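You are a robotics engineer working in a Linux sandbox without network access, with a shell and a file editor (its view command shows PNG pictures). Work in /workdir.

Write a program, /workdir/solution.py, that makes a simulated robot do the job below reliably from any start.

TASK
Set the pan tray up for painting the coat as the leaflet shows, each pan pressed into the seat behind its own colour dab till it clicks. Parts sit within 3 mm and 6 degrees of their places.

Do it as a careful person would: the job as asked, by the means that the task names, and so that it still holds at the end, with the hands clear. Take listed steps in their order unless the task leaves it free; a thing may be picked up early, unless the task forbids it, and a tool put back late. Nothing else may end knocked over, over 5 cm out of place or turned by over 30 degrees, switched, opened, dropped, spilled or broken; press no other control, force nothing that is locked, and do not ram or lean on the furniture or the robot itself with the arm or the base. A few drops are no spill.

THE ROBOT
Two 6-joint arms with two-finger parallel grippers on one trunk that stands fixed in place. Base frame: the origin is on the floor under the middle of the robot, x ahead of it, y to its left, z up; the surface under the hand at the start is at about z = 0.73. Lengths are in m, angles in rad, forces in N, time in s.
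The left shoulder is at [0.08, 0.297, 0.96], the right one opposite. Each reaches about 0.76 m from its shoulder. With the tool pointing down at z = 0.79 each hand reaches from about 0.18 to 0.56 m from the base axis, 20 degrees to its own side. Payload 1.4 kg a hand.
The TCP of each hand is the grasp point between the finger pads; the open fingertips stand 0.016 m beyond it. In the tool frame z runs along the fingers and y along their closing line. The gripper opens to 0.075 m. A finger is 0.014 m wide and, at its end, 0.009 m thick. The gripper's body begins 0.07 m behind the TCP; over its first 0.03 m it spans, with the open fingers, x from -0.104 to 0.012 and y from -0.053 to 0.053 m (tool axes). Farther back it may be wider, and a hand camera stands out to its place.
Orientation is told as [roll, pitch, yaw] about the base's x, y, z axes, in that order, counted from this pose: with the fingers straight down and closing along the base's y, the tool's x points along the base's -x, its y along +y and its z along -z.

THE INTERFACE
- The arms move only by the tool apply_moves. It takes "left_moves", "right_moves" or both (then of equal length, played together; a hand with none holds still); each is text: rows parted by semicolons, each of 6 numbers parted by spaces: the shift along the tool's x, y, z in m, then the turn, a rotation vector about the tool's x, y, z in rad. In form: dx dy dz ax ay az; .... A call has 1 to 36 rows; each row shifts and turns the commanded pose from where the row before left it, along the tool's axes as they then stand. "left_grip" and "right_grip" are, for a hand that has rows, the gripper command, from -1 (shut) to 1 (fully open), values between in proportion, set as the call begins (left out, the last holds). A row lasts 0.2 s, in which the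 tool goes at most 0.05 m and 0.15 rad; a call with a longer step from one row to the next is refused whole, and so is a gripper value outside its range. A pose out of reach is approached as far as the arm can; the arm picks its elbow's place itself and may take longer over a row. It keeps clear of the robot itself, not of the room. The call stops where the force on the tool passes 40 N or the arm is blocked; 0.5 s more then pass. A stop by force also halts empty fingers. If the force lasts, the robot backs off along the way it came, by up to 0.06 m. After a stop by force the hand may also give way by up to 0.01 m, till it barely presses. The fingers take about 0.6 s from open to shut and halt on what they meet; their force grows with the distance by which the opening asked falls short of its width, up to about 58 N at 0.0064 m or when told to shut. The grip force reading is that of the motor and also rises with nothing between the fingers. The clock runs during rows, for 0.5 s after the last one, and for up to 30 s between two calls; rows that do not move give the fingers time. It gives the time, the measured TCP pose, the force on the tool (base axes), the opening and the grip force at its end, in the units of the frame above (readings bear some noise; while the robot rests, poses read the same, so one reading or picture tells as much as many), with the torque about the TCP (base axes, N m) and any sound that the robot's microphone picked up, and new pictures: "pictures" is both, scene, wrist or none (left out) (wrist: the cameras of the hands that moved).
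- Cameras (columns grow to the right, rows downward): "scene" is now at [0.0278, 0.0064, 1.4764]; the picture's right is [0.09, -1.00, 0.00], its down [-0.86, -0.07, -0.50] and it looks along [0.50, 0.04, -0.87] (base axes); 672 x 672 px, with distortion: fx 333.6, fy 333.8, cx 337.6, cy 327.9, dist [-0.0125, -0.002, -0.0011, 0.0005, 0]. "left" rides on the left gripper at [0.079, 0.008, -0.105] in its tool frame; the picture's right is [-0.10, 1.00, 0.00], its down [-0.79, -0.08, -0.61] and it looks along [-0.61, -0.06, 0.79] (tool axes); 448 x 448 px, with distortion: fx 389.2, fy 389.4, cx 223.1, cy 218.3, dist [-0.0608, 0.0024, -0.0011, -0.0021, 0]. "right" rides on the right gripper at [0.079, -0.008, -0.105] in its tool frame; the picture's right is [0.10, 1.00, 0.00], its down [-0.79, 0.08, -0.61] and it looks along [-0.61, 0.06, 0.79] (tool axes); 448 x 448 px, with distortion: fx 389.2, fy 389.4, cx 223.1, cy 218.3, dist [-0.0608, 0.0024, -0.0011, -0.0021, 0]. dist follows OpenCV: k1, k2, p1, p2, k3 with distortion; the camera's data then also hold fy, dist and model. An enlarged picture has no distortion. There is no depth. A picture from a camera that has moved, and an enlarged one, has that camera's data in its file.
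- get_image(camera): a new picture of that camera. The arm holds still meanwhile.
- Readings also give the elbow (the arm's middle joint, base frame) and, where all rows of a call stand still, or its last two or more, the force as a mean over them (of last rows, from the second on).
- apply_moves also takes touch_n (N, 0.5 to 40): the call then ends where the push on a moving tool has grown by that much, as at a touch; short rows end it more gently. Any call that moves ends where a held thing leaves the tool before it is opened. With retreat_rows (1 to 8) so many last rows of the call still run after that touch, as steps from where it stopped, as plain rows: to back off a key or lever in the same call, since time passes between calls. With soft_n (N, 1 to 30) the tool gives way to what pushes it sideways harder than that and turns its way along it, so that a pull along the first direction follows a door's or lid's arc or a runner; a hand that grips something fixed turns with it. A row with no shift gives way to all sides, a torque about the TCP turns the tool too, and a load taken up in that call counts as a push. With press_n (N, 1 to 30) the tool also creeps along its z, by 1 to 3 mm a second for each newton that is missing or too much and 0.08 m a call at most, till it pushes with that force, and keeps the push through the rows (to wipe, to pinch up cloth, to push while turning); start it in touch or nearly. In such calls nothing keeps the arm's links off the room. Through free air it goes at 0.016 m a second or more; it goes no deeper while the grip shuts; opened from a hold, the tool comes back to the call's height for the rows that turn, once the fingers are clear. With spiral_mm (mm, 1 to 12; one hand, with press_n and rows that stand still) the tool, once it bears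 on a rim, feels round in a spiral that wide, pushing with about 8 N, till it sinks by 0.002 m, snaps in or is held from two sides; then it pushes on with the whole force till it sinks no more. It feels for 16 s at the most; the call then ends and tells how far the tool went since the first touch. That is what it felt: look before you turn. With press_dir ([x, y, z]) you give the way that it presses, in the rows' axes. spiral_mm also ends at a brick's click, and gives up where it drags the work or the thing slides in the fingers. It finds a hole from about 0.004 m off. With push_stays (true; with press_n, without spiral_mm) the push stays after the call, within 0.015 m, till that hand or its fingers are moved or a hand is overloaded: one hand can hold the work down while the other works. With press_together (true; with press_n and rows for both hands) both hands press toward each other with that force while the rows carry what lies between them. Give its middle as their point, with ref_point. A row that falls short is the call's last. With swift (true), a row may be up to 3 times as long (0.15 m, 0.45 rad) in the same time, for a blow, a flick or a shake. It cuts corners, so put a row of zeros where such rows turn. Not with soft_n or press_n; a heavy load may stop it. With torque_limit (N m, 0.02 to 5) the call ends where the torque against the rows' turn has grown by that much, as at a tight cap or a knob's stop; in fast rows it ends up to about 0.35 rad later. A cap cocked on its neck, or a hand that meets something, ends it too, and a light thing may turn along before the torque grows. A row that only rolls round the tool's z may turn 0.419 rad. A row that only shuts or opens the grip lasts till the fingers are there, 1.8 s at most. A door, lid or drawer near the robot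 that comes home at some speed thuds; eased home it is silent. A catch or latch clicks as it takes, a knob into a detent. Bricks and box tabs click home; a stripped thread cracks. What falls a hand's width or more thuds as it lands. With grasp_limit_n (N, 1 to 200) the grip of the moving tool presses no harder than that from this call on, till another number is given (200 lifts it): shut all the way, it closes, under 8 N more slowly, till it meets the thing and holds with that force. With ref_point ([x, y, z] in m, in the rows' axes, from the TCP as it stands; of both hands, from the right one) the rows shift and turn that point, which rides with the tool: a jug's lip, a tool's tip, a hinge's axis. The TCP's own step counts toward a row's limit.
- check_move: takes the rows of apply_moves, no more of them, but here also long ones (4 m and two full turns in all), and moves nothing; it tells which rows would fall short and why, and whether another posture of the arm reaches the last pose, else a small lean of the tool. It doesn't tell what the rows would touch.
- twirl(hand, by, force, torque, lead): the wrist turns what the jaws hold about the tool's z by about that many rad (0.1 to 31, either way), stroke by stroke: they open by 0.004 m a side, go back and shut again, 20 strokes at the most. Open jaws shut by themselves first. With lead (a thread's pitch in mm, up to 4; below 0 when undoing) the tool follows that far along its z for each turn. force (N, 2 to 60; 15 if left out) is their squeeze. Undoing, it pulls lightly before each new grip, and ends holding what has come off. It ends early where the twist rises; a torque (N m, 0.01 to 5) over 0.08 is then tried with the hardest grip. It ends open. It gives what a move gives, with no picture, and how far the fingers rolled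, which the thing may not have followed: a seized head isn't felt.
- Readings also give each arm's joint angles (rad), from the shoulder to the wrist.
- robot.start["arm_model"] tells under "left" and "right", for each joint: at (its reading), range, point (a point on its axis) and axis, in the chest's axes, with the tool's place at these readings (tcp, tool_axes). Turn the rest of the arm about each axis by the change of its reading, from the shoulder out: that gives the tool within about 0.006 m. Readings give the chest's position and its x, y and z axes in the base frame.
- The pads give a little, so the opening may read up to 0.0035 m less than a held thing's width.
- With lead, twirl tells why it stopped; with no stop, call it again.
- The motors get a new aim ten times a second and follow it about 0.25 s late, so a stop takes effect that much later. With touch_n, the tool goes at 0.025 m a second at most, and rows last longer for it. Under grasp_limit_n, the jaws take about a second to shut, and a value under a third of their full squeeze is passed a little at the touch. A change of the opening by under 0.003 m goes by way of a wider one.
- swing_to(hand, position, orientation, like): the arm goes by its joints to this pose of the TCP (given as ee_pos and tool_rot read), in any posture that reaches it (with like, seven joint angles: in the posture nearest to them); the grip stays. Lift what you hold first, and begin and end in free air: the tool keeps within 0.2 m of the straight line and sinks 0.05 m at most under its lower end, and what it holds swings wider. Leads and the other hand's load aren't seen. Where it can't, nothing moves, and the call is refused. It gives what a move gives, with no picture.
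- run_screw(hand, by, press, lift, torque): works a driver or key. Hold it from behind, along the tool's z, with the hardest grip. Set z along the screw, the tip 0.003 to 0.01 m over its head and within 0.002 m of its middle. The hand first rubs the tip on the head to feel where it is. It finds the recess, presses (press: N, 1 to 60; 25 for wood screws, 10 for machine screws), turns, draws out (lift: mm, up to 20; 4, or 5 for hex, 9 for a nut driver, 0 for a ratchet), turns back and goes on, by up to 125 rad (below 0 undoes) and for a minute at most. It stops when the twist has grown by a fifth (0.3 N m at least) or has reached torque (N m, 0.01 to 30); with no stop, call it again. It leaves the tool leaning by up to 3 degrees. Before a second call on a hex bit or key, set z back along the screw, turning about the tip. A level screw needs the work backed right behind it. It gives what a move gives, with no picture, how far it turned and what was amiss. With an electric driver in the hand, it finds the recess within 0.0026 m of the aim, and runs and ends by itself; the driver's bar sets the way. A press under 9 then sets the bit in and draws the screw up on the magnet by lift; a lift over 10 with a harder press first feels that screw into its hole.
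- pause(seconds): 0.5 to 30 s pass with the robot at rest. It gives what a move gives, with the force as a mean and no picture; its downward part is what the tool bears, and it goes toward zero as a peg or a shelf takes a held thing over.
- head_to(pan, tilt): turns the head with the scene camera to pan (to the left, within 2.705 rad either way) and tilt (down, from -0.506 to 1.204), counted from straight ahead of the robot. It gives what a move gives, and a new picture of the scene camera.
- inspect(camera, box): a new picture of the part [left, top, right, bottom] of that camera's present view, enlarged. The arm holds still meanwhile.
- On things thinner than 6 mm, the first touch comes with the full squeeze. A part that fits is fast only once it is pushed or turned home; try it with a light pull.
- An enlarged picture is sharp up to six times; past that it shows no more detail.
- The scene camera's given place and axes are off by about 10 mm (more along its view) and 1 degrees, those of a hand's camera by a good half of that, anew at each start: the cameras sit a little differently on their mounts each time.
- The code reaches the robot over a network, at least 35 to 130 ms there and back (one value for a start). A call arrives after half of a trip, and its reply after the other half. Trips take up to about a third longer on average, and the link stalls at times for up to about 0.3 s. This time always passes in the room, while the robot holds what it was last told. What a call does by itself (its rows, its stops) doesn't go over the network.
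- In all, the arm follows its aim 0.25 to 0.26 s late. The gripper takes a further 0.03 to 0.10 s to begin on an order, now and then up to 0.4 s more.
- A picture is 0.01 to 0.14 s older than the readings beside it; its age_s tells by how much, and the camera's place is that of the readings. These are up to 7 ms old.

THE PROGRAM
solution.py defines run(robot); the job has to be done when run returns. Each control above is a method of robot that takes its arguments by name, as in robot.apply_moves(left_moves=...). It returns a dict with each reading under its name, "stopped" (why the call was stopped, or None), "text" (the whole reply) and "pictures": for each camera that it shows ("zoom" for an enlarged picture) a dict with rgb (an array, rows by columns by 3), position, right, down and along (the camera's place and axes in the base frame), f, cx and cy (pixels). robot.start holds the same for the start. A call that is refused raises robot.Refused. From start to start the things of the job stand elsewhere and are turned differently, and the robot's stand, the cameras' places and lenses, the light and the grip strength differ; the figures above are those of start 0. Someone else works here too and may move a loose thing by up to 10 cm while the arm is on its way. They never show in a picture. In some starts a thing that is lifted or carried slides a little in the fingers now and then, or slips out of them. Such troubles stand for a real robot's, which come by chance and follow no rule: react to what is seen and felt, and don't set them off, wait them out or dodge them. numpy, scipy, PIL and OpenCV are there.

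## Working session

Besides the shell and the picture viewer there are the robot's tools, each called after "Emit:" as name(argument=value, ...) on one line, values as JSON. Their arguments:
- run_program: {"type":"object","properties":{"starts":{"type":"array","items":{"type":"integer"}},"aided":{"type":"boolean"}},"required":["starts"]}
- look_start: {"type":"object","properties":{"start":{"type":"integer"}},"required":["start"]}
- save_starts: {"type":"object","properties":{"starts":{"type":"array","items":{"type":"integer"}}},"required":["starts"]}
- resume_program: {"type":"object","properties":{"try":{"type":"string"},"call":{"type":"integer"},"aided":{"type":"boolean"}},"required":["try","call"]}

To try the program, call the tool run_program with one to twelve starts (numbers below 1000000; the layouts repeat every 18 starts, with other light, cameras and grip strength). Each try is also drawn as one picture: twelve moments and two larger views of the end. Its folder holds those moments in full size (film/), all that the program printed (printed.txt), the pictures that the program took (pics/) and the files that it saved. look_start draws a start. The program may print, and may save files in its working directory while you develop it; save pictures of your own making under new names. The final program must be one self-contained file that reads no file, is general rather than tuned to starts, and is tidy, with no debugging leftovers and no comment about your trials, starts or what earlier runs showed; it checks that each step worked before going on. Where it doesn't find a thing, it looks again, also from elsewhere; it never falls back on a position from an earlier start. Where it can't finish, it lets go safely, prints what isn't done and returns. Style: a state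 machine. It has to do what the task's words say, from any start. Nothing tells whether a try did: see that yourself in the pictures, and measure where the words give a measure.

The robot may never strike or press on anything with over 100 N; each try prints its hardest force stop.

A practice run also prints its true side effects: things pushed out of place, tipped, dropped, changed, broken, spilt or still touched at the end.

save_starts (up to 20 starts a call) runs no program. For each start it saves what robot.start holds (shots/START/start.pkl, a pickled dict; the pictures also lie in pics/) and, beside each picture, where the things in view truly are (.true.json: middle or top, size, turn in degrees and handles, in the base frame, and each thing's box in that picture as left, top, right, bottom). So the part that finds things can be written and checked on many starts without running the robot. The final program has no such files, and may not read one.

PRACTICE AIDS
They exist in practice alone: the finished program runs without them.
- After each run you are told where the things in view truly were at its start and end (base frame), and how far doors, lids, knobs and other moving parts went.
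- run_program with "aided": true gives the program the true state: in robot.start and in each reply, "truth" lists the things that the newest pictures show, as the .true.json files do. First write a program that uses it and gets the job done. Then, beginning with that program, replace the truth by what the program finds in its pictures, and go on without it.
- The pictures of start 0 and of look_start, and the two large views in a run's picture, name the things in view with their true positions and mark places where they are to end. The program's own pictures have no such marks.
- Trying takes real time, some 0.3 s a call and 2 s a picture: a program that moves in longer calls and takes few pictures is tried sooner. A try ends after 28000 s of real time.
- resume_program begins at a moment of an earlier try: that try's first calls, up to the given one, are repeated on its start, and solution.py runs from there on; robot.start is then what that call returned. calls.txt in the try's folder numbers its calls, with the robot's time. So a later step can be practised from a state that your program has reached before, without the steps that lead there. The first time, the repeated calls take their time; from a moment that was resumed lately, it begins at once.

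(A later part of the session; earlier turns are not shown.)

```bash
cd /workdir; cat src/p1* src/p2*
```

```text
"""Sets the pan tray up as its leaflet shows.

The scene camera finds the tray and the parts, a planner picks a hand and a hold for each part
(by way of a free spot on the mat where one hold will not do), and the hand's camera steers the
grasp and the insertion. Lengths are in mm and angles in degrees; a pose is a 4 x 4 matrix.
"""
import copy
import functools
import itertools

import cv2
import numpy as np
from scipy.optimize import linear_sum_assignment
from scipy.spatial import ConvexHull
from scipy.spatial.transform import Rotation

# ---------------------------------------------------------------------------------- geometry

X, Y, Z = np.eye(3)
norm = np.linalg.norm


def pose(place=(0, 0, 0), turn=(0, 0, 0)):
    """The pose at a place, turned by a rotation vector or matrix."""
    T = np.eye(4)
    T[:3, 3] = place
    T[:3, :3] = turn if np.ndim(turn) == 2 else Rotation.from_rotvec(turn, degrees=True).as_matrix()
    return T


def spin(axis, angle):
    return pose(turn=axis * angle)


def inv(T):
    return np.linalg.inv(T)


def apply(T, points):
    """Points carried by a pose, or by each of a stack of poses."""
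    return points @ np.swapaxes(T[..., :3, :3], -1, -2) + T[..., None, :3, 3]


def gap(A, B):
    """Shift and rotation vector, in the outer frame's axes, that take pose A to pose B."""
    turn = Rotation.from_matrix(B[:3, :3] @ A[:3, :3].T).as_rotvec(degrees=True)
    return np.r_[B[:3, 3] - A[:3, 3], turn]


def moved(T, by):
    return pose(T[:3, 3] + by[:3], pose(turn=by[3:])[:3, :3] @ T[:3, :3])


def raised(T, height):
    return pose(Z * height) @ T


def tilt(T):
    return np.degrees(np.arccos(np.clip(T[..., 2, 2], -1, 1)))


def corners(low, high):
    return np.array(list(itertools.product(*zip(low, high))), float)


def circle(centre, radius, count):
    angle = np.arange(count) * 2 * np.pi / count
    return np.add(centre, radius * np.c_[np.cos(angle), np.sin(angle), 0 * angle])


def hull(points):
    """The planes of the convex solid round some points, repeated to a fixed count."""
    planes = np.unique(ConvexHull(points).equations.round(6), axis=0)
    return np.resize(planes, (20, 4))


def hidden(points, eye, solids, swell):
    """Which points lie behind one of the convex solids, swollen by so much, as seen from the eye."""
    if not len(solids):
        return np.zeros(len(points), bool)
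    solids = np.asarray(solids)
    start = np.einsum("pi,sji->psj", points, solids[..., :3]) + solids[..., 3] - swell
    end = solids[..., :3] @ eye + solids[..., 3] - swell
    cross = start / np.where(start == end, 1e-9, start - end)
    enter = np.where(start >= end, cross, 0).max(2)
    leave = np.where(start < end, cross, 1).min(2)
    return (np.maximum(enter, 0) < np.minimum(leave, 1)).any(1)


class Shape:
    """What a camera can make out of a thing: its edges, its tinted faces and what it hides."""

    def __init__(self, half=(0, 0, 0), step=2.0):
        self.half = np.array(half, float)
        self.step = step
        self.edges = np.zeros((0, 10))      # point, tangent, side from which alone it shows, rounding
        self.lathe = np.zeros((0, 3))       # station on the axis, radius, slope
        self.axis = Z
        self.solids = []
        self.skin = np.zeros((0, 3))        # where its colour shows
        self.round = False
        self.same = [pose()]                # turns that leave it looking the same
        self.stances = [pose()]             # the ways in which it can lie, the right one first

    def bulk(self):
        """Points all over the outside of the shape."""
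        grid = np.array(list(itertools.product(*(np.linspace(-1, 1, int(h / 2.5) + 2) for h in self.half))))
        grid = grid[abs(grid).max(1) == 1]
        if self.round:
            grid[:, :2] *= (abs(grid[:, :2]).max(1) / (norm(grid[:, :2], axis=1) + 1e-9))[:, None]
        return grid * self.half

    def path(self, points, facing=(0, 0, 0), rounding=0):
        points = np.array(points, float)
            count = max(1, int(norm(b - a) / self.step))
            part = (np.arange(count) + 1.0)[:, None] / (count + 1)
            rest = np.tile(np.r_[(b - a) / norm(b - a), facing, rounding], (count, 1))
            self.edges = np.r_[self.edges, np.c_[a + part * (b - a), rest]]

    def frame(self, centre, half_x, half_y, facing=0, rounding=0):
        """A level rectangle; facing 1 or -1 shows each side from outside or inside only."""
        for out, along in ((X * half_x, Y * half_y), (Y * half_y, X * half_x)):
            for side in (1, -1):
                middle = np.add(centre, side * out)
                self.path([middle - along, middle + along], facing * side * out / norm(out), rounding)

    def slab(self, centre, half_y, profile, pieces):
        """A plate from the right half of its outline in x and z, and that of its convex pieces."""
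        def faces(points):
            return [np.insert(np.array(points, float), 1, side * half_y, axis=1) + centre for side in (-1, 1)]
        outline = faces(profile + [(-x, z) for x, z in profile[::-1]] + profile[:1])
        for points in outline + list(np.stack(outline, 1)[:-1]):
            self.path(points)
        for piece in pieces:
            right, left = (np.concatenate(faces([(side * x, z) for x, z in piece])) for side in (1, -1))
            self.solids += [hull(np.r_[right, left])] if min(piece)[0] == 0 else [hull(right), hull(left)]

    def ring(self, centre, radius, facing=0):
        out = circle((0, 0, 0), 1, int(2 * np.pi * radius / self.step))
        self.edges = np.r_[self.edges, np.c_[centre + radius * out, np.cross(Z, out), facing * out, np.zeros(len(out))]]

    def turned(self, axis, profile):
        """The outline of a round body from its profile of (station, radius)."""
        self.axis = axis
        for a, b in zip(np.array(profile, float), profile[1:]):
            count = max(1, int((b[0] - a[0]) / self.step))
            part = (np.arange(count) + 1.0)[:, None] / (count + 1)
            slope = np.full(count, (b[1] - a[1]) / (b[0] - a[0]))
            self.lathe = np.r_[self.lathe, np.c_[a + part * (b - a), slope]]

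    def sunk(self, depth):
        """The same shape with its foot hidden in a seat."""
        shape = copy.copy(self)
        shape.edges = self.edges[self.edges[:, 2] > depth - self.half[2]]
        return shape

    def holding(self, things):
        """The same shape, partly hidden by things that are set into it, as (pose, shape)."""
        shape = copy.copy(self)
        shape.solids = self.solids + [planes @ inv(T) - (0, 0, 0, 1.2) for T, thing in things for planes in thing.solids]
        return shape

    def seen_from(self, eye):
        """Points and tangents of the edges that show from an eye in the shape's own frame."""
        edges = self.edges.copy()
        sight = eye - edges[:, :3]
        facing = (sight * edges[:, 6:9]).sum(1) / norm(sight, axis=1)
        up = np.cross(edges[:, 3:6], sight)
        edges[:, :3] += up * (edges[:, 9] * np.sign(up[:, 2]) / (norm(up, axis=1) + 1e-9))[:, None]
        edges = edges[(facing > 0.1) | ~edges[:, 6:9].any(1)]
        found = [edges[~hidden(edges[:, :3], eye, self.solids, -0.2), :6]]
        across = eye - self.axis * (eye @ self.axis)
        station, radius, slope = self.lathe.T[:, :, None]
        cos = (radius + slope * (eye @ self.axis - station)) / (norm(across) + 1e-9)
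        across /= norm(across) + 1e-9
        for side in (1, -1):
            out = cos * across + side * np.sqrt(abs(1 - cos ** 2)) * np.cross(self.axis, across)
            tangent = (self.axis + slope * out) / np.hypot(1, slope)
            found.append(np.c_[station * self.axis + radius * out, tangent][abs(cos[:, 0]) < 0.9])
        found = np.concatenate(found)
        return found[:, :3], found[:, 3:]


class Cup(Shape):
    """A round vessel with a rounded lip."""

    def __init__(self, radius, height, wall, floor, lip):
        super().__init__((radius, radius, height / 2))
        self.wall, self.floor = wall, floor - height / 2
        self.lip = lip                      # the radius and height of the lip's core
        self.round = True
        self.ring(Z * (0.7 - height / 2), radius - 0.3)
        self.turned(Z, [(-height / 2, radius), (height / 2, radius)])
        self.solids = [hull(np.r_[circle(Z * height / 2, radius, 18), circle(Z * (0.7 - height / 2), radius - 0.3, 18)])]
        self.skin = circle((0, 0, 0), radius * 0.7, 12)
        self.same = [spin(Z, yaw) for yaw in range(0, 360, 15)]
        self.stances += [spin(X, 90), spin(X, 180)]

    def seen_from(self, eye):
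        radius, _, top = self.half
        out = circle((0, 0, 0), 1, int(2 * np.pi * radius / self.step))
        along = np.cross(Z, out)
        lip = out * self.lip[0] + Z * self.lip[1]
        grazing = np.cross(along, eye - lip)
        grazing /= norm(grazing, axis=1)[:, None]
        found = [np.hstack(super().seen_from(eye))]
        for normals in (grazing, -grazing):
            clear = (normals[:, 2] > -0.3) & ((eye[2] > top) | (out @ eye > radius))
            found.append(np.c_[lip + normals * self.wall / 2, along][clear])
        if eye[2] > top:
            floor = out * (radius - self.wall) + Z * self.floor
            mouth = floor + (eye - floor) * (top - self.floor) / (eye[2] - self.floor)
            found.append(np.c_[floor, along][norm(mouth[:, :2], axis=1) < radius - self.wall - 0.5])
        return np.hsplit(np.concatenate(found), 2)
# ------------------------------------------------------------------ the things and their places

MAT_TOP, MAT_THICKNESS = 738.0, 8.0
PLATE = 11.0                                # the tray's floor over the mat
SEATS = [(x, 108.0 - 37 * k) for x in (68.0, 4.0) for k in range(5)]    # the back row first
DAB_BEFORE_SEAT = 27.5
RINGS = [(67.9, -98.1), (7.9, -98.1), (-60.1, -98.1)]
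SLOT, FIXED_REST = (-64.2, 52.1), (-64.2, -21.9)
NOTCH, NOTCH_FLOOR = 14.0, 16.0
BRUSH_MIDDLE = 24.1
# Blocks in the frame of the tray or the mat: x, y, half length, half width, top.
ON_TRAY = [(0, 0, 100, 135, PLATE), (*SEATS[2], 21, 91, PLATE + 3.5), (*SEATS[7], 21, 91, PLATE + 3.5),
           (4, -98, 88, 30, PLATE + 4.7), (*SLOT, 30.6, 8, PLATE + 5.6), (*FIXED_REST, 27, 4, PLATE + 24)]
BRUSH_STANDS = [(x, y) for x in (-124, -64) for y in (-217, -287)]
ON_MAT = [(40, -200, 260, 637, -MAT_THICKNESS), (-10, 0, 170, 350, 0), (20, -295, 31, 8, 6)]
ON_MAT += [(x, y, 12.5, 4, 8) for x, y in BRUSH_STANDS]
POSTS = [(x + side * 9, y, 3.5, 4, 16) for x, y in BRUSH_STANDS for side in (1, -1)]
# Lightness and chroma against the mat.
WHITE, STEEL, BLACK = (0.9, 0.01, 0.03, -0.04), (-0.2, 0.04, 0.01, -0.05), (-0.8, 0.03, 0, -0.03)
TEAL, BLUE, YELLOW = (0.1, -0.15, 0.1, 0.05), (-0.3, -0.3, -0.14, 0.44), (0.15, 0.75, 0.42, -1.17)


def add_rest(shape, centre):
    outer, inner = [(26.9, 11.4), (22.35, 11.4), (19.4, 7.6), (19.4, 3.6)], [(8.6, 3.6), (8.6, 7.6), (5.75, 11.4)]
    shape.slab(centre, 3.9, [(26.9, -12)] + outer + inner,
               [[(0, -12), (26.9, -12), (26.9, 3.6)], [(0, 3.6)] + inner, [(26.9, 3.6)] + outer])


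def tray_shape():
    shape = Shape((100, 135, 35), step=4.0)
    walls = [(seat, 17.3, 12.45, 3.45, -1) for seat in SEATS]
    walls += [(seat, 21.0, 91.1, 3.45, 1) for seat in (SEATS[2], SEATS[7])]
    walls += [(SLOT, 27.5, 4.6, 5.6, -1), (SLOT, 30.6, 8.0, 5.6, 1)]
    for place, half_x, half_y, height, facing in walls:
        shape.frame((*place, PLATE + height), half_x, half_y)
        if half_y > 5:
            shape.frame((*place, PLATE), half_x, half_y, facing)
    for place, bore in zip(RINGS, (19.43, 19.43, 26.43)):
        for radius, facing in ((bore, -1), (bore + 3.55, 1)):
            shape.ring((*place, PLATE + 4.7), radius)
            shape.ring((*place, PLATE), radius, facing)
    add_rest(shape, (*FIXED_REST, PLATE + 12))
    shape.frame((0, 0, PLATE - 3), 97, 132, -1, rounding=3)
    return shape


def pan_shape(painted):
    shape = Shape((17, 12, 7))
    shape.slab((0, 0, 0), 12, [(17, -3.85), (17, 7)], [])
    shape.frame((0, 0, -7), 14, 9)
    shape.solids = [hull(np.r_[corners((-17, -12, -3.85), (17, 12, 7)), corners((-14, -9, -7), (14, 9, 7))])]
    if painted:
        shape.frame((0, 0, 7.1), 15.55, 10.55)
    shape.skin = np.array([(x, y, 7.0) for x in (-11, 0, 11) for y in (-6, 0, 6)])
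    shape.same.append(spin(Z, 180))
    shape.stances += [spin(X, 90), spin(X, 180), spin(Y, 90)]
    return shape


def rest_shape():
    shape = Shape((27, 4, 12))
    add_rest(shape, (0, 0, 0))
    shape.skin = np.array([(x, 0, z) for x in range(-24, 25, 8) for z in (-6, 2)], float)
    shape.same.append(spin(Z, 180))
    shape.stances += [spin(X, 90), spin(X, 180)]
    return shape


def brush_shape():
    shape = Shape((80, 5, 5))
    butt = [(-77 - 3 * np.cos(angle), 3.1 * np.sin(angle)) for angle in np.linspace(0, np.pi / 2, 9)]
    shape.turned(X, butt + [(-58, 4.93), (40, 4.93), (59, 3.7), (66, 4), (79, 0.8)])
    for station, radius in ((40, 5), (59.5, 3.7)):
        hoop = circle((0, 0, station), radius, 20)[:, ::-1]
        for a, b in zip(hoop, np.roll(hoop, 1, axis=0)):
            shape.path([a, b], (a + b) * (0, 1, 1) / (2 * radius))
    shape.solids = [hull(corners((-76, -3, -3), (76, 3, 3)))]
    shape.skin = np.outer(np.arange(-76, 40, 6), X)
    shape.same = [spin(X, roll + flip) for flip in (0, 180) for roll in (0, 10, -10, 20, -20)]
    return shape


def stands_shape():
    shape = Shape()
    horn = [(11.85, 0), (11.85, 15.5), (8.2, 15.5), (5.4, 11.6), (5.4, 8)]
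    for x, y in BRUSH_STANDS:
        shape.slab((x, y, 0), 3.9, horn, [[(0, 0), (11.85, 0), (11.85, 8)], horn])
    return shape


def hand_shape(opening):
    """The fingers and the gripper's body in the tool frame."""
    shape = Shape()
    for side in (1, -1):
        def spot(x, out, z):
            return x, side * (opening / 2 + out), z
        shape.path([spot(8.2, 1.67, 11.2), spot(8.4, 6.18, -15.1), spot(8.6, 22.57, -54.9)])
        if opening > 60:
            shape.path([spot(-2.8, -1.46, 11.2), spot(-41.1, 0.95, -28.9)])
        levels = [[spot(x, out, z) for x in (8.5, back) for out in (inner, outer)] for z, back, inner, outer
                  in ((15, -3, -1, 1.5), (-15, -28, 0, 6.2), (-70, -80, 0, 29))]
        shape.solids += [hull(levels[0] + levels[1]), hull(levels[1] + levels[2])]
    shape.solids.append(hull(corners((-104, -53, -100), (10, 53, -66))))
    return shape


TRAY, REST, BRUSH = tray_shape(), rest_shape(), brush_shape()
PAN, BLANK_PAN = pan_shape(True), pan_shape(False)      # white paint makes no edge in its pan
DIPPER, DISH = Cup(19, 30, 1.5, 2, (18.75, 14.05)), Cup(26, 18, 3.15, 4, (24.4, 7.4))
STANDS = stands_shape()
MAT = Shape((170, 350, 0), step=6.0)
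MAT.frame((-10, 0, 0), 170, 350)
TRAY_ON_MAT = Shape(step=8.0)               # as much as a picture of the whole table shows
TRAY_ON_MAT.frame((-10, 0, 0), 170, 350)
TRAY_ON_MAT.frame((0, 0, PLATE - 2), 100, 135)
LEAFLET = Shape((4, 210, 150), step=5.0)    # from the middle of its foot, z up along the sheet
LEAFLET.path([(0, 210, 120), (0, 210, 0), (0, -210, 0), (0, -210, 120)])
LEAFLET_SLANT = 25.0
```

```bash
cd /workdir; cat src/p3*
```

```text
# ------------------------------------------------------------------------------------ vision

class View:
    """A picture with its camera: pose in the world, lens, and the things that block its sight."""

    def __init__(self, picture, camera=None):
        self.rgb = picture["rgb"]
        self.smooth = cv2.GaussianBlur(self.rgb.astype(np.float32), (0, 0), 0.6)
        self.size = np.array(self.rgb.shape[1::-1])
        self.focal = np.array([picture["f"], picture.get("fy", picture["f"])])
        self.centre = np.array([picture["cx"], picture["cy"]])
        self.lens = picture.get("dist", np.zeros(5))
        u, _, v = np.linalg.svd(np.c_[picture["right"], picture["down"], picture["along"]])
        self.told = pose(1000 * np.array(picture["position"]), u @ v)
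        self.camera = self.told if camera is None else camera
        self.blocks = []                    # (pose in the camera's frame, shape)
        self.strokes = None
        self.grey = np.full(3, 98.0)

    def hide(self, things):
        """Tells which things, as (pose, shape), may block the sight from now on."""
        self.blocks = [(inv(self.camera) @ T, shape) for T, shape in things]

    def project(self, points):
        local = (points - self.camera[:3, 3]) @ self.camera[:3, :3]
        flat = local[..., :2] / np.maximum(local[..., 2:], 10)
        if self.lens.any():
            k1, k2, p1, p2, k3 = self.lens
            r = np.minimum((flat * flat).sum(-1, keepdims=True), 2.5)
            flat = flat * (1 + r * (k1 + r * (k2 + r * k3)) + 2 * flat @ [[p2], [p1]]) + r * (p2, p1)
        return flat * self.focal + self.centre

    def slopes(self, points):
        """Pixels per mm that points move in the picture along each world axis."""
        axes = self.camera[:3, :3].T
        local = ((points - self.camera[:3, 3]) @ axes.T)[..., None]
        depth = np.maximum(local[..., 2:, :], 10)
        return self.focal[:, None] * (axes[:2] - local[..., :2, :] / depth * axes[2]) / depth

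    def shows(self, points, border=4):
        """Which world points lie in the picture and are not behind a known thing."""
        pixels = self.project(points)
        clear = ((pixels >= border) & (pixels < self.size - 1 - border)).all(1)
        for T, shape in self.blocks:
            back = inv(self.camera @ T)
            clear[clear] = ~hidden(apply(back, points[clear]), inv(T)[:3, 3], shape.solids, 1.0)
        return clear

    def outline(self, shape, T, whole=False):
        """The edges of a shape that show: own-frame points, pixels and normals in the picture."""
        eye = (inv(T) @ self.camera)[:3, 3]
        points, tangents = shape.seen_from(eye)
        if not whole:
            clear = self.shows(apply(T, points))
            points, tangents = points[clear], tangents[clear]
        pixels = self.project(apply(T, points))
        along = self.project(apply(T, points + 0.1 * tangents)) - pixels
        normals = along[:, ::-1] * (-1, 1) / (norm(along, axis=1)[:, None] + 1e-12)
        # An edge that runs away from the eye keeps fewer of its points.
        broadside = norm(np.cross(tangents, eye - points), axis=1) / norm(eye - points, axis=1)
        kept = np.diff(np.cumsum(np.minimum(1.2 * broadside, 1)).astype(int), prepend=0) > 0
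        return points[kept], pixels[kept], normals[kept]

    def share(self, shape, T):
        """How much of a shape's outline the picture shows."""
        return self.shows(apply(T, self.outline(shape, T, whole=True)[0])).mean()

    def sample(self, pixels, image=None):
        pixels = np.asarray(pixels, np.float32)
        return cv2.remap(self.smooth if image is None else image, pixels[..., 0], pixels[..., 1],
                         cv2.INTER_CUBIC, borderMode=cv2.BORDER_REPLICATE)

    def colour(self, points):
        return np.median(self.sample(self.project(points)[None])[0], axis=0)

    def tones(self, colours):
        """Lightness and chroma against the mat's colour, which cancels the light."""
        ratio = np.log(np.maximum(colours, 4) / self.grey)
        return np.concatenate([ratio.mean(-1, keepdims=True), ratio - ratio.mean(-1, keepdims=True)], -1)

    def erase(self, shape, T):
        """Takes a thing that is accounted for out of the search for others."""
        pixels = np.round(self.outline(shape, T)[1] / 2 - 0.25).astype(np.int32)
        for strokes in self.stroke_maps() if len(pixels) else []:
            if len(shape.skin):
                cv2.fillConvexPoly(strokes, cv2.convexHull(pixels), -0.05)
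            for pixel in pixels:
                cv2.circle(strokes, pixel, 1, 0, -1)

    def edges_near(self, pixels, normals, reach):
        """For each pixel, how far along its normal the likeliest edge lies, and how sure it is."""
        steps = np.arange(-reach - 1, reach + 1.01, 0.5)
        across = pixels[:, None] + normals[:, None] * steps[:, None]
        along = normals[:, None, ::-1] * (-1, 1)
        profile = sum(self.sample(across + k * along) for k in (-2, -1, 0, 1, 2)) / 5
        rise = norm(profile[:, 2:] - profile[:, :-2], axis=2) / np.sqrt(3)
        before, peak, after = rise[:, :-2], rise[:, 1:-1], rise[:, 2:]
        merit = np.sqrt(peak) * np.exp(-0.5 * (steps[2:-2] / (0.6 * reach)) ** 2)
        merit *= (peak >= before) & (peak > after) & (peak > 1.5)
        best = np.arange(len(pixels)), merit.argmax(1)
        bend = np.minimum(before[best] - 2 * peak[best] + after[best], -1e-6)
        offset = steps[2:-2][best[1]] + np.clip((before[best] - after[best]) / bend / 4, -.5, .5)
        return offset, (merit[best] > 0) * np.minimum(peak[best] / 6, 1)

    def stroke_maps(self):
        """How much each spot looks like an edge, at half size, for eight directions of the normal."""
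        if self.strokes is None:
            dx, dy = (cv2.Sobel(self.smooth, cv2.CV_32F, *d) / 8 for d in ((1, 0), (0, 1)))
            xx, xy, yy = (dx * dx).mean(2), (dx * dy).mean(2), (dy * dy).mean(2)
            total = xx + yy + 1e-3
            self.strokes = []
            for angle in np.arange(8) * np.pi / 8:
                cos, sin = float(np.cos(angle)), float(np.sin(angle))
                share = (xx * cos ** 2 + 2 * xy * cos * sin + yy * sin ** 2) / total
                stroke = halved(total / (total + 16) * share * share * share)
                near, wide = (cv2.GaussianBlur(stroke, (0, 0), blur) for blur in (0.6, 4))
                self.strokes.append(near - 0.7 * wide)
        return self.strokes


def halved(image):
    return cv2.resize(image, None, fx=0.5, fy=0.5, interpolation=cv2.INTER_AREA)


def directions(normals):
    """Which of the eight stroke maps suits each normal."""
    return np.round(np.arctan2(normals[:, 1], normals[:, 0]) * 8 / np.pi).astype(int) % 8


def window_mean(maps, pixels, reach):
    """The mean, over pixels and their half-size maps, of the square windows round them."""
    total = np.zeros((2 * reach + 1, 2 * reach + 1), np.float32)
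    for image, (u, v) in zip(maps, (np.round(pixels / 2 - 0.25).astype(int) - reach).tolist()):
        piece = image[max(v, 0):max(v + 2 * reach + 1, 0), max(u, 0):max(u + 2 * reach + 1, 0)]
        top, left = max(-v, 0), max(-u, 0)
        total[top:top + piece.shape[0], left:left + piece.shape[1]] += piece
    return total / max(len(pixels), 1)


def slide(view, shape, T, reach, depth=1.0, tint=None, count=1):
    """Slides a shape's outline over the picture by up to reach mm: the best (merit, pose) pairs.

    depth weighs a change of height against a level shift; tint is a map of the shape's colour.
    """
    points, pixels, normals = view.outline(shape, T, whole=tint is not None)
    if len(pixels) < 12:
        return []
    every = slice(None, None, len(pixels) // (200 if tint is None else 70) + 1)
    middle = norm(pixels - pixels.mean(0), axis=1).argmin()
    anchor = apply(T, points[[middle]])[0]
    scale = norm(view.slopes(anchor)) / 2.8
    radius = int(reach * scale) + 1
    merit = window_mean([view.stroke_maps()[way] for way in directions(normals[every])], pixels[every], radius)
    if tint is not None:
        spots = view.project(apply(T, shape.skin))
        merit += 0.25 * window_mean([tint] * len(spots), spots, radius)
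    found = []
    for _ in range(count):
        _, best, _, at = cv2.minMaxLoc(merit)
        cv2.circle(merit, at, int(8 * scale), -1, -1)
        point, target = anchor.copy(), pixels[middle] + 2 * (np.array(at) - radius)
        for _ in range(2):
            slopes = view.slopes(point)
            loose = (slopes * (1, 1, depth ** 2 + 1e-4)).T
            point += loose @ np.linalg.solve(slopes @ loose, target - view.project(point))
        found.append((best, pose(point - anchor, np.eye(3)) @ T))
    return found


def fit(views, shape, T, spread, prior=None, reaches=(5, 4, 3, 2, 1.5, 1.5), frame=np.eye(3)):
    """Draws a shape's edges onto those in the pictures, held to a prior pose by its spread.

    Gives the pose, the share of its edges that the pictures bear out, and the pose's spread.
    """
    prior = T if prior is None else prior
    axes = np.kron(np.eye(2), frame) / spread
    stiffness = axes @ axes.T
    for reach in reaches:
        pairs = []
        for view in views:
            points, pixels, normals = view.outline(shape, T)
            if len(points):
                offset, sure = view.edges_near(pixels, normals, reach)
                pairs.append((view, points, pixels + normals * offset[:, None], normals, sure))
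        if sum(len(pair[1]) for pair in pairs) < 12:
            return T, 0.0, np.array(spread, float)
        sure = np.concatenate([pair[4] for pair in pairs])
        for _ in range(3):
            rows, misses = [], []
            for view, points, targets, normals, _ in pairs:
                world = apply(T, points)
                pull = np.einsum("pi,pij->pj", normals, view.slopes(world))
                rows.append(np.c_[pull, np.radians(np.cross(world - T[:3, 3], pull))])
                misses.append(((targets - view.project(world)) * normals).sum(1))
            rows, misses = np.concatenate(rows), np.concatenate(misses)
            weights = sure / (1 + (misses / (0.4 * reach)) ** 2) ** 2
            knowledge = rows.T @ (rows * weights[:, None]) + stiffness
            T = moved(T, np.linalg.solve(knowledge, rows.T @ (weights * misses)
                                         + stiffness @ gap(T, prior)))
    support = np.mean(sure / (1 + (misses / 1.0) ** 4))
    return T, support, np.sqrt(np.diag(inv(knowledge)))


def swarm_search(view, shape, T, spread, frame):
    """A few poses round T whose edges lie on those of the picture: a swarm of poses closes in on them."""
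    points, _, normals = view.outline(shape, T)
    if len(points) < 12:
        return []
    every = slice(None, None, len(points) // 100 + 1)
    points, ways = points[every], directions(normals[every])
    middle = apply(T, points.mean(0)[None])[0]
    random = np.random.default_rng(0)
    swarm = np.zeros((1, 6))
    for count, scatter, blur, kept in ((4000, 1.0, 2.0, 80), (25, 0.3, 1.2, 50), (25, 0.12, 0.6, 30), (25, 0.05, 0.3, 150)):
        swarm = (swarm[:, None] + scatter * random.standard_normal((len(swarm), count, 6))).reshape(-1, 6)
        steps = (swarm * spread).reshape(-1, 2, 3) @ frame.T
        poses = np.tile(np.eye(4), (len(swarm), 1, 1))
        poses[:, :3, :3] = Rotation.from_rotvec(steps[:, 1], degrees=True).as_matrix()
        poses[:, :3, 3] = middle + steps[:, 0] - poses[:, :3, :3] @ middle
        poses = poses @ T
        maps = np.array([cv2.GaussianBlur(strokes, (0, 0), blur) for strokes in view.stroke_maps()])
        cells = (view.project(apply(poses, points)) / 2 + 0.25).clip(0, view.size / 2 - 1).astype(int)
        merit = maps[ways, cells[..., 1], cells[..., 0]].mean(1)
        best = np.argsort(0.004 * merit.max() * (swarm ** 2).sum(1) - merit)[:kept]
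        swarm, poses = swarm[best], poses[best]
    found = []
    for T in poses:
        if len(found) < 3 and all(norm(gap(T, other)) > 2 for other in found):
            found.append(T)
    return found


def locate(view, shape, prior, spread, frame=np.eye(3), enough=0.88):
    """Like fit, for a shape that may lie some way off. The spread counts along the axes of frame."""
    def likelihood(result):
        return result[1] - 0.006 * norm(gap(prior, result[0]) @ np.kron(np.eye(2), frame) / spread) ** 2

    best = fit([view], shape, prior, spread, frame=frame)
    for centre, share in ((prior, 1.0), (None, 0.3)):
        if best[1] < enough:
            starts = swarm_search(view, shape, best[0] if centre is None else centre, share * np.array(spread), frame)
            best = max([best] + [fit([view], shape, T, spread, prior, frame=frame) for T in starts], key=likelihood)
    return best


def unlike(tones, tone):
    """How far tones lie from a thing's own, in units of what light and gloss can do to it."""
    chroma = norm(tones[..., 1:] - tone[1:], axis=-1) / (0.06 + 0.25 * norm(tone[1:]))
    return np.hypot(chroma, (tones[..., 0] - tone[0]) / 0.5)
```

```bash
cd /workdir; cat src/p4*
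```

```text
# ------------------------------------------------------------------------------- the work place

TIPS = np.array([pose()] + [pose(turn=axis * angle) for axis in circle((0, 0, 0), 1, 12) for angle in range(4, 33, 4)])


class Part:
    """A loose thing: how it looks, where it lies (T, None while unknown) and where it belongs."""

    def __init__(self, name, shape, tone, seat, depth):
        self.name, self.shape, self.tone = name, shape, np.array(tone)
        self.look = BLANK_PAN if shape is PAN and unlike(self.tone, np.array(WHITE)) < 1.5 else shape
        self.seat = seat                    # its place in the tray's frame
        self.goal = None                    # and in the world
        self.depth = depth                  # how far it sinks past the rim of its seat
        self.bulk = shape.bulk() * ((1, 0, 1) if shape is BRUSH else 1)
        self.T = None
        self.home = self.clicked = False
        self.tries = self.relays = 0
        self.failed = []                    # (arm, tool pose) of the holds that did not work
        self.sought = []                    # the places where a hand's camera did not find it
        self.post = None                    # (arm, tool pose) from which it was seen in its seat

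    def off_goal(self, T):
        """The least shift and turn that take a pose of the part to its goal."""
        return gap(T, likest(self.shape, self.goal, T))

    def sits(self, T):
        """Whether a pose of the part is that in its seat, as near as a camera tells."""
        off = self.off_goal(T)
        return norm(off[:2]) < 1.8 and abs(off[2]) < 2.8 and norm(off[3:]) < 3.8


def likest(shape, T, other):
    """Among the poses that look the same as T, the one turned least from another."""
    if shape.round or shape is BRUSH:
        turn = (inv(T) @ other)[:3, :3]
        a, b = (0, 1) if shape.round else (1, 2)
        return T @ spin(shape.axis, np.degrees(np.arctan2(turn[b, a] - turn[a, b], turn[a, a] + turn[b, b])))
    return max((T @ same for same in shape.same), key=lambda S: np.sum(S[:3, :3] * other[:3, :3]))


def levelled(shape, T):
    """The nearest pose in which a shape lies flat."""
    if shape is BRUSH:
        return pose(T[:3, 3], Z * np.degrees(np.arctan2(T[1, 0], T[0, 0])))
    up = T[2, :3]
    if shape.round:
        flat = Z * np.sign(up[2]) if abs(up[2]) > 0.7 else up * (1, 1, 0)
    else:
        flat = np.where(abs(up) == abs(up).max(), up, 0)
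    turn = Rotation.align_vectors([Z], [T[:3, :3] @ flat / norm(flat)])[0]
    return pose(T[:3, 3], turn.as_matrix() @ T[:3, :3])


def attitudes(shape, tumbled):
    """The turns in which a search tries a shape."""
    if shape is BRUSH:
        return [] if tumbled else [spin(Z, yaw) for yaw in range(2, 362, 4)]
    if shape.round and not tumbled:
        return [pose()] + [spin(Z, yaw) @ spin(X, 20) for yaw in range(0, 360, 45)]
    return [spin(Z, yaw) @ stance for stance in (shape.stances[1:] if tumbled else shape.stances[:1])
            for yaw in range(0, 360 if abs(stance[2, 2]) < 0.5 else 1 if shape.round else 180, 15)]


class World:
    """The tray, the leaflet and the parts, as the cameras have found them."""

    def __init__(self, tray, leaflet, dabs):
        self.mat, self.tray, self.leaflet = tray, None, leaflet

        def part(name, shape, tone, place, floor, depth, yaw=0):
            return Part(name, shape, tone, pose((*place, floor + shape.half[2]), Z * yaw), depth)

        self.parts = [part(f"pan {k % 5 + 1} of the {('back', 'front')[k // 5]} row", PAN, dab, seat, PLATE, 3.5)
                      for k, (seat, dab) in enumerate(zip(SEATS, dabs))]
        self.parts += [part(f"{name} dipper", DIPPER, STEEL, ring, PLATE, 4.7)
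                       for name, ring in zip(("back", "front"), RINGS)]
        self.parts += [part("mixing dish", DISH, TEAL, RINGS[2], PLATE, 4.7),
                       part("brush rest", REST, BLACK, SLOT, PLATE, 5.6)]
        self.parts += [part(f"{name} brush", BRUSH, tone, (SLOT[0] + side * NOTCH, BRUSH_MIDDLE),
                            PLATE + NOTCH_FLOOR, 5, 90)
                       for name, tone, side in (("blue", BLUE, 1), ("yellow", YELLOW, -1))]
        self.put_tray(tray)

    def put_tray(self, tray):
        """Notes where the tray is, with the seats and what sits in them."""
        self.tray = tray
        for part in self.parts:
            part.goal = tray @ part.seat
            if part.home:
                part.T = part.goal

    def floor(self, points):
        """The height of the table, the mat or the tray under some points."""
        heights = np.full(len(points), -MAT_THICKNESS)
        for frame, blocks in ((self.mat, ON_MAT), (self.tray, ON_TRAY)):
            x, y, _ = apply(inv(frame), points).T
            for middle_x, middle_y, half_x, half_y, top in blocks:
                heights[(abs(x - middle_x) <= half_x) & (abs(y - middle_y) <= half_y) & (heights < top)] = top
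        return MAT_TOP + heights

    def obstacles(self, but=None):
        """All that a hand must keep clear of, as (pose, half size, whether round); table and mat come first."""
        found = [(frame @ pose((x, y, top - 50)), (half_x, half_y, 50), False)
                 for frame, blocks in ((self.mat, ON_MAT + POSTS), (self.tray, ON_TRAY))
                 for x, y, half_x, half_y, top in blocks]
        found += [(part.T, part.shape.half, part.shape.round)
                  for part in self.parts if part is not but and part.T is not None]
        found += [(self.leaflet @ pose((30, 0, 150)), (35, 215, 160), False),
                  (self.mat @ pose((300, 540, 200)), (300, 100, 400), False),      # the shelf
                  (pose((0, 0, 825)), (172, 430, 17), False)]                       # the robot's plate
        return found + [(pose((60, y, 930)), (62, 62, 90), True) for y in (-300, 300)]

    def misfit(self, view, part, T):
        """How little the colour seen at a pose is that of the part."""
        spots = apply(T, part.shape.skin)
        spots = spots[view.shows(spots)]
        if len(spots) < 3:
            return 1.0
        tone = view.tones(view.colour(spots))
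        if part.shape is PAN and (view.camera[:3, 3] - T[:3, 3]) @ T[:3, 2] < 100:
            return 0.7 + unlike(tone, np.array(WHITE) - (0.3, 0, 0, 0)) / 2
        return unlike(tone, part.tone)

    def rise(self, part, T, footprint=1.0):
        """How far a pose, or each of a stack, must go up for the part to just touch what is under it."""
        under, points = apply(T, footprint * part.bulk), apply(T, part.bulk)
        return (self.floor(under.reshape(-1, 3)).reshape(under.shape[:-1]) - points[..., 2]).max(-1)

    def uneven(self, part, T):
        """Whether a part at this pose lies on or near a step, where it may be tipped."""
        return np.ptp(self.floor(apply(T, 1.2 * part.bulk))) > 0

    def on_tray(self, T):
        return (abs((inv(self.tray) @ T)[:2, 3]) < TRAY.half[:2] + 10).all()

    def laid(self, part, T):
        """A pose put down on what is under it, and levelled unless it is plainly tipped."""
        flat = levelled(part.shape, T)
        T = flat if part.shape is BRUSH or norm(gap(T, flat)[3:]) < 6 else T
        return raised(T, self.rise(part, T, 0.85))

    def settle(self, view, part, T, thorough):
        """Fits a pose near T in which the part lies level or tipped over an edge: (pose, support)."""
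        results = []
        for tipping in (False, True):
            S, sight = T, T[:3, 3] - view.camera[:3, 3]
            for reaches in ((4, 3, 2), (2, 1.5)):
                S = levelled(part.shape, S)
                if tipping:
                    tips = pose(S[:3, 3]) @ TIPS @ pose(turn=S[:3, :3])
                    S = tips[self.rise(part, tips).argmin()]
                footprint = 1 if tipping or part.shape is BRUSH else 0.2
                for _ in range(3):
                    S = pose(0.8 * sight * self.rise(part, S, footprint) / sight[2]) @ S
                lean = 3 if tipping else 0.3
                spread = (4, 4, 0.7, lean, lean, 8)
                S, support, _ = fit([view], part.shape, S, spread, reaches=reaches)
            if thorough:
                S, support, _ = locate(view, part.shape, S, spread)
            results.append((S, support - 0.03 * max(self.rise(part, S, 0.75) - 2, 0)))
            if part.shape is BRUSH or support < 0.3 or not self.uneven(part, S):
                break
        return max(results, key=lambda result: result[1])

    def sightings(self, view, parts, tumbled):
        """Places in a picture where one of these parts, all of one shape, may lie."""
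        shape = parts[0].shape
        tones = [part.tone for part in parts] + ([np.array(WHITE)] if tumbled and shape is PAN else [])
        seen = view.tones(halved(view.smooth))
        tint = np.max([np.exp(-unlike(seen, tone) ** 2 / 2) for tone in tones], axis=0).astype(np.float32)
        tinted = cv2.erode(tint, np.ones((2, 2))) > 0.5
        turns = [raised(turn, -apply(turn, parts[0].bulk)[:, 2].min()) for turn in attitudes(shape, tumbled)]
        rough = []
        for x, y in itertools.product(range(-150, 400, 150), range(-680, 400, 150)):
            tile = self.mat @ pose((x, y, 0))
            pixels = view.project(apply(tile, corners((-70, -70, 0), (70, 70, 20))))
            (left, top), (right, bottom) = np.clip([pixels.min(0), pixels.max(0)], 0, view.size).astype(int) // 2
            if tinted[top:bottom, left:right].any():
                for turn in turns:
                    rough += slide(view, shape, tile @ turn, 90, 0, tint, 1 + len(parts) // 2)
        chosen = []
        for _, T in sorted(rough, key=lambda pair: -pair[0]):
            close = sum(norm(T[:3, 3] - other[:3, 3]) < 14 for other in chosen)
            if close < 3 and self.on_table(T):
                chosen.append(T)
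                if len(chosen) == 3 * len(parts) + 8:
                    break

        def rated(T, thorough):
            T, support = self.settle(view, parts[0], T, thorough)
            merit = slide(view, shape, T, 0, 0, tint)[0][0]
            return (0.6 * support + 0.7 * merit) * min(1, view.share(shape, T) + 0.2), view, T

        found = [rated(slide(view, shape, T, 6, 0, tint)[0][1], False) for T in chosen]
        best = []
        for quality, _, T in sorted(found, key=lambda item: -item[0]):
            new = all(norm(gap(likest(shape, T, other), other)) > 10 for other in best)
            if new and quality > 0.45 and min(self.misfit(view, part, T) for part in parts) < 3:
                best.append(T)
        return found + [rated(T, True) for T in best[:len(parts) + 2]]

    def on_table(self, T):
        x, y, _ = (inv(self.mat) @ T)[:3, 3]
        behind, along, _ = (inv(self.leaflet) @ T)[:3, 3]
        return -230 < x < 480 and y < 440 and not (behind > -8 and abs(along) < 225 + behind / 2)

    def follow_tray(self, views):
        """Finds the tray again, in case that it has been shifted."""
        tries = [self.tray] + [T for yaw in range(-20, 21, 4) for _, T in slide(views[0], TRAY, self.tray @ spin(Z, yaw), 120, 0)]
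        T, support, _ = max((fit(views, TRAY, T, (5, 5, 0.01, 0.01, 0.01, 3)) for T in tries), key=lambda result: result[1])
        if support > 0.5 and norm(gap(self.tray, T)) > 1.5:
            self.put_tray(pose((*T[:2, 3], MAT_TOP), Z * gap(pose(), T)[5]))

    def search(self, views):
        """Looks all over the pictures for the parts whose place is not known."""
        known = [(part.shape, part.T) for part in self.parts if part.T is not None]
        for view, thing in itertools.product(views, [(TRAY, self.tray), (MAT, self.mat)] + known):
            view.erase(*thing)
        pans, dippers, others = self.parts[:10], self.parts[10:12], self.parts[12:]
        for group in [pans] + [[part] for part in others] + [dippers]:
            found = []
            for tumbled, enough in ((False, 0.72), (True, 0.52)):
                missing = [part for part in group if part.T is None]
                if missing and (not tumbled or any(part.tries for part in missing)):
                    found += [item for view in views for item in self.sightings(view, missing, tumbled)]
                if missing:
                    self.assign(views, missing, found, enough)

    def track(self, views, part):
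        """Checks that a part is still at its last place. One that was in its seat is only doubted."""
        views = [view for view in views if view.shows(apply(part.T, part.bulk)).all()]
        for view in views:
            view.hide([(other.T, other.shape) for other in self.parts if other is not part and other.T is not None])
            look = part.look.sunk(part.depth) if part.home else part.look
            T, support, _ = locate(view, look, part.T, (4, 4, 0.3, 1, 1, 3), enough=0.7)
            there = support > 0.55 and self.misfit(view, part, T) < 2.3
            view.hide([])
            if there and part.home:
                part.home = norm(part.off_goal(T)[:2]) < 2.5
            elif there:
                part.T = T
            if there:
                return
        if views:
            part.T, part.home = part.T if part.post else None, False

    def assign(self, views, parts, found, enough):
        """Gives each part the sighting that suits it best."""
        taken = [part.T for part in self.parts if part.T is not None]
        distinct = []
        for quality, view, T in sorted(found, key=lambda item: -item[0]):
            suits = [quality - 0.03 * self.misfit(view, part, T) ** 2
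                     - 0.1 * sum(norm(T[:2, 3] - place) < 15 for place in part.sought) for part in parts]
            if max(suits) > enough and all(norm(T[:3, 3] - other[:3, 3]) > 15 for other in taken):
                taken.append(T)
                distinct.append((suits, T))
        worth = np.array([suits for suits, _ in distinct]).reshape(-1, len(parts)) - enough
        for row, column in zip(*linear_sum_assignment(np.maximum(worth, 0), maximize=True)):
            if worth[row, column] > 0:
                parts[column].T = distinct[row][1]
                for view in views:
                    view.erase(parts[column].shape, parts[column].T)


def find_tray(view):
    """The tray's rough pose from a picture of the whole table, or None."""
    rough = [pair for x in (350, 500) for y in (-100, 50, 200) for yaw in (-8, -4, 0, 4, 8)
             for pair in slide(view, TRAY_ON_MAT, pose((x, y, MAT_TOP), Z * yaw), 100, 0)]
    fits = [fit([view], TRAY_ON_MAT, T, (20, 20, 15, 1.5, 1.5, 4))
            for _, T in sorted(rough, key=lambda pair: -pair[0])[:5]]
    T, support, _ = max(fits, key=lambda result: result[1])
    return T if support > 0.45 else None


def refine_tray(views, rough):
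    """The tray's pose from enlarged pictures, or None."""
    spread = (20, 20, 15, 1.5, 1.5, 2)
    starts = [T for yaw in (-3, 0, 3) for _, T in slide(views[0], TRAY, rough @ spin(Z, yaw), 80, 0)]
    T, support, _ = max((fit(views, TRAY, T, spread, reaches=(6, 4, 3, 2, 1.5, 1.5)) for T in starts),
                        key=lambda result: result[1])
    return T if support > 0.55 else None


def take_light(view, tray):
    """Notes the mat's colour in a picture."""
    spots = apply(tray, np.array([(x, y, 0) for x in range(-165, 160, 15) for y in range(-340, 341, 20)
                                  if abs(x) > 110 or abs(y) > 145]))
    spots = spots[view.shows(spots)]
    if len(spots) > 10:
        view.grey = view.colour(spots)


def find_mount(view, mount, opening):
    """The camera's pose in the tool frame, from the fingers in its picture."""
    hand, tool = hand_shape(opening), view.camera @ inv(mount)
    starts = [T for depth in (-8, -4, 0, 4, 8) for _, T in slide(view, hand, pose(depth * view.camera[:3, 2]) @ tool, 18)]
    T, support, _ = max((fit([view], hand, T, (5, 5, 5, 0.6, 0.6, 0.6), tool, (8, 6, 4, 3, 2, 1.5)) for T in starts),
                        key=lambda result: result[1])
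    return inv(T) @ view.camera


def find_leaflet(views, tray):
    rough = [pair for view in views for yaw in np.arange(-14, 15, 1.0)
             for pair in slide(view, LEAFLET, tray @ pose((220, 0, -MAT_THICKNESS), Z * yaw)
                               @ spin(Y, LEAFLET_SLANT), 90, 0, count=2)]
    starts = [T for _, T in sorted(rough, key=lambda pair: -pair[0]) if (inv(tray) @ T)[0, 3] > 175][:12]
    fits = [fit(views, LEAFLET, T, (10, 10, 0.3, 0.3, 2, 3)) for T in starts]
    return max(fits, key=lambda result: result[1])[0]


def read_dabs(view, tray):
    patch = np.array([(x - DAB_BEFORE_SEAT, y, PLATE) for x in (-1, 0, 1) for y in (-3, 0, 3, 6)])
    return [view.tones(view.colour(apply(tray, patch + (*seat, 0)))) for seat in SEATS]
```

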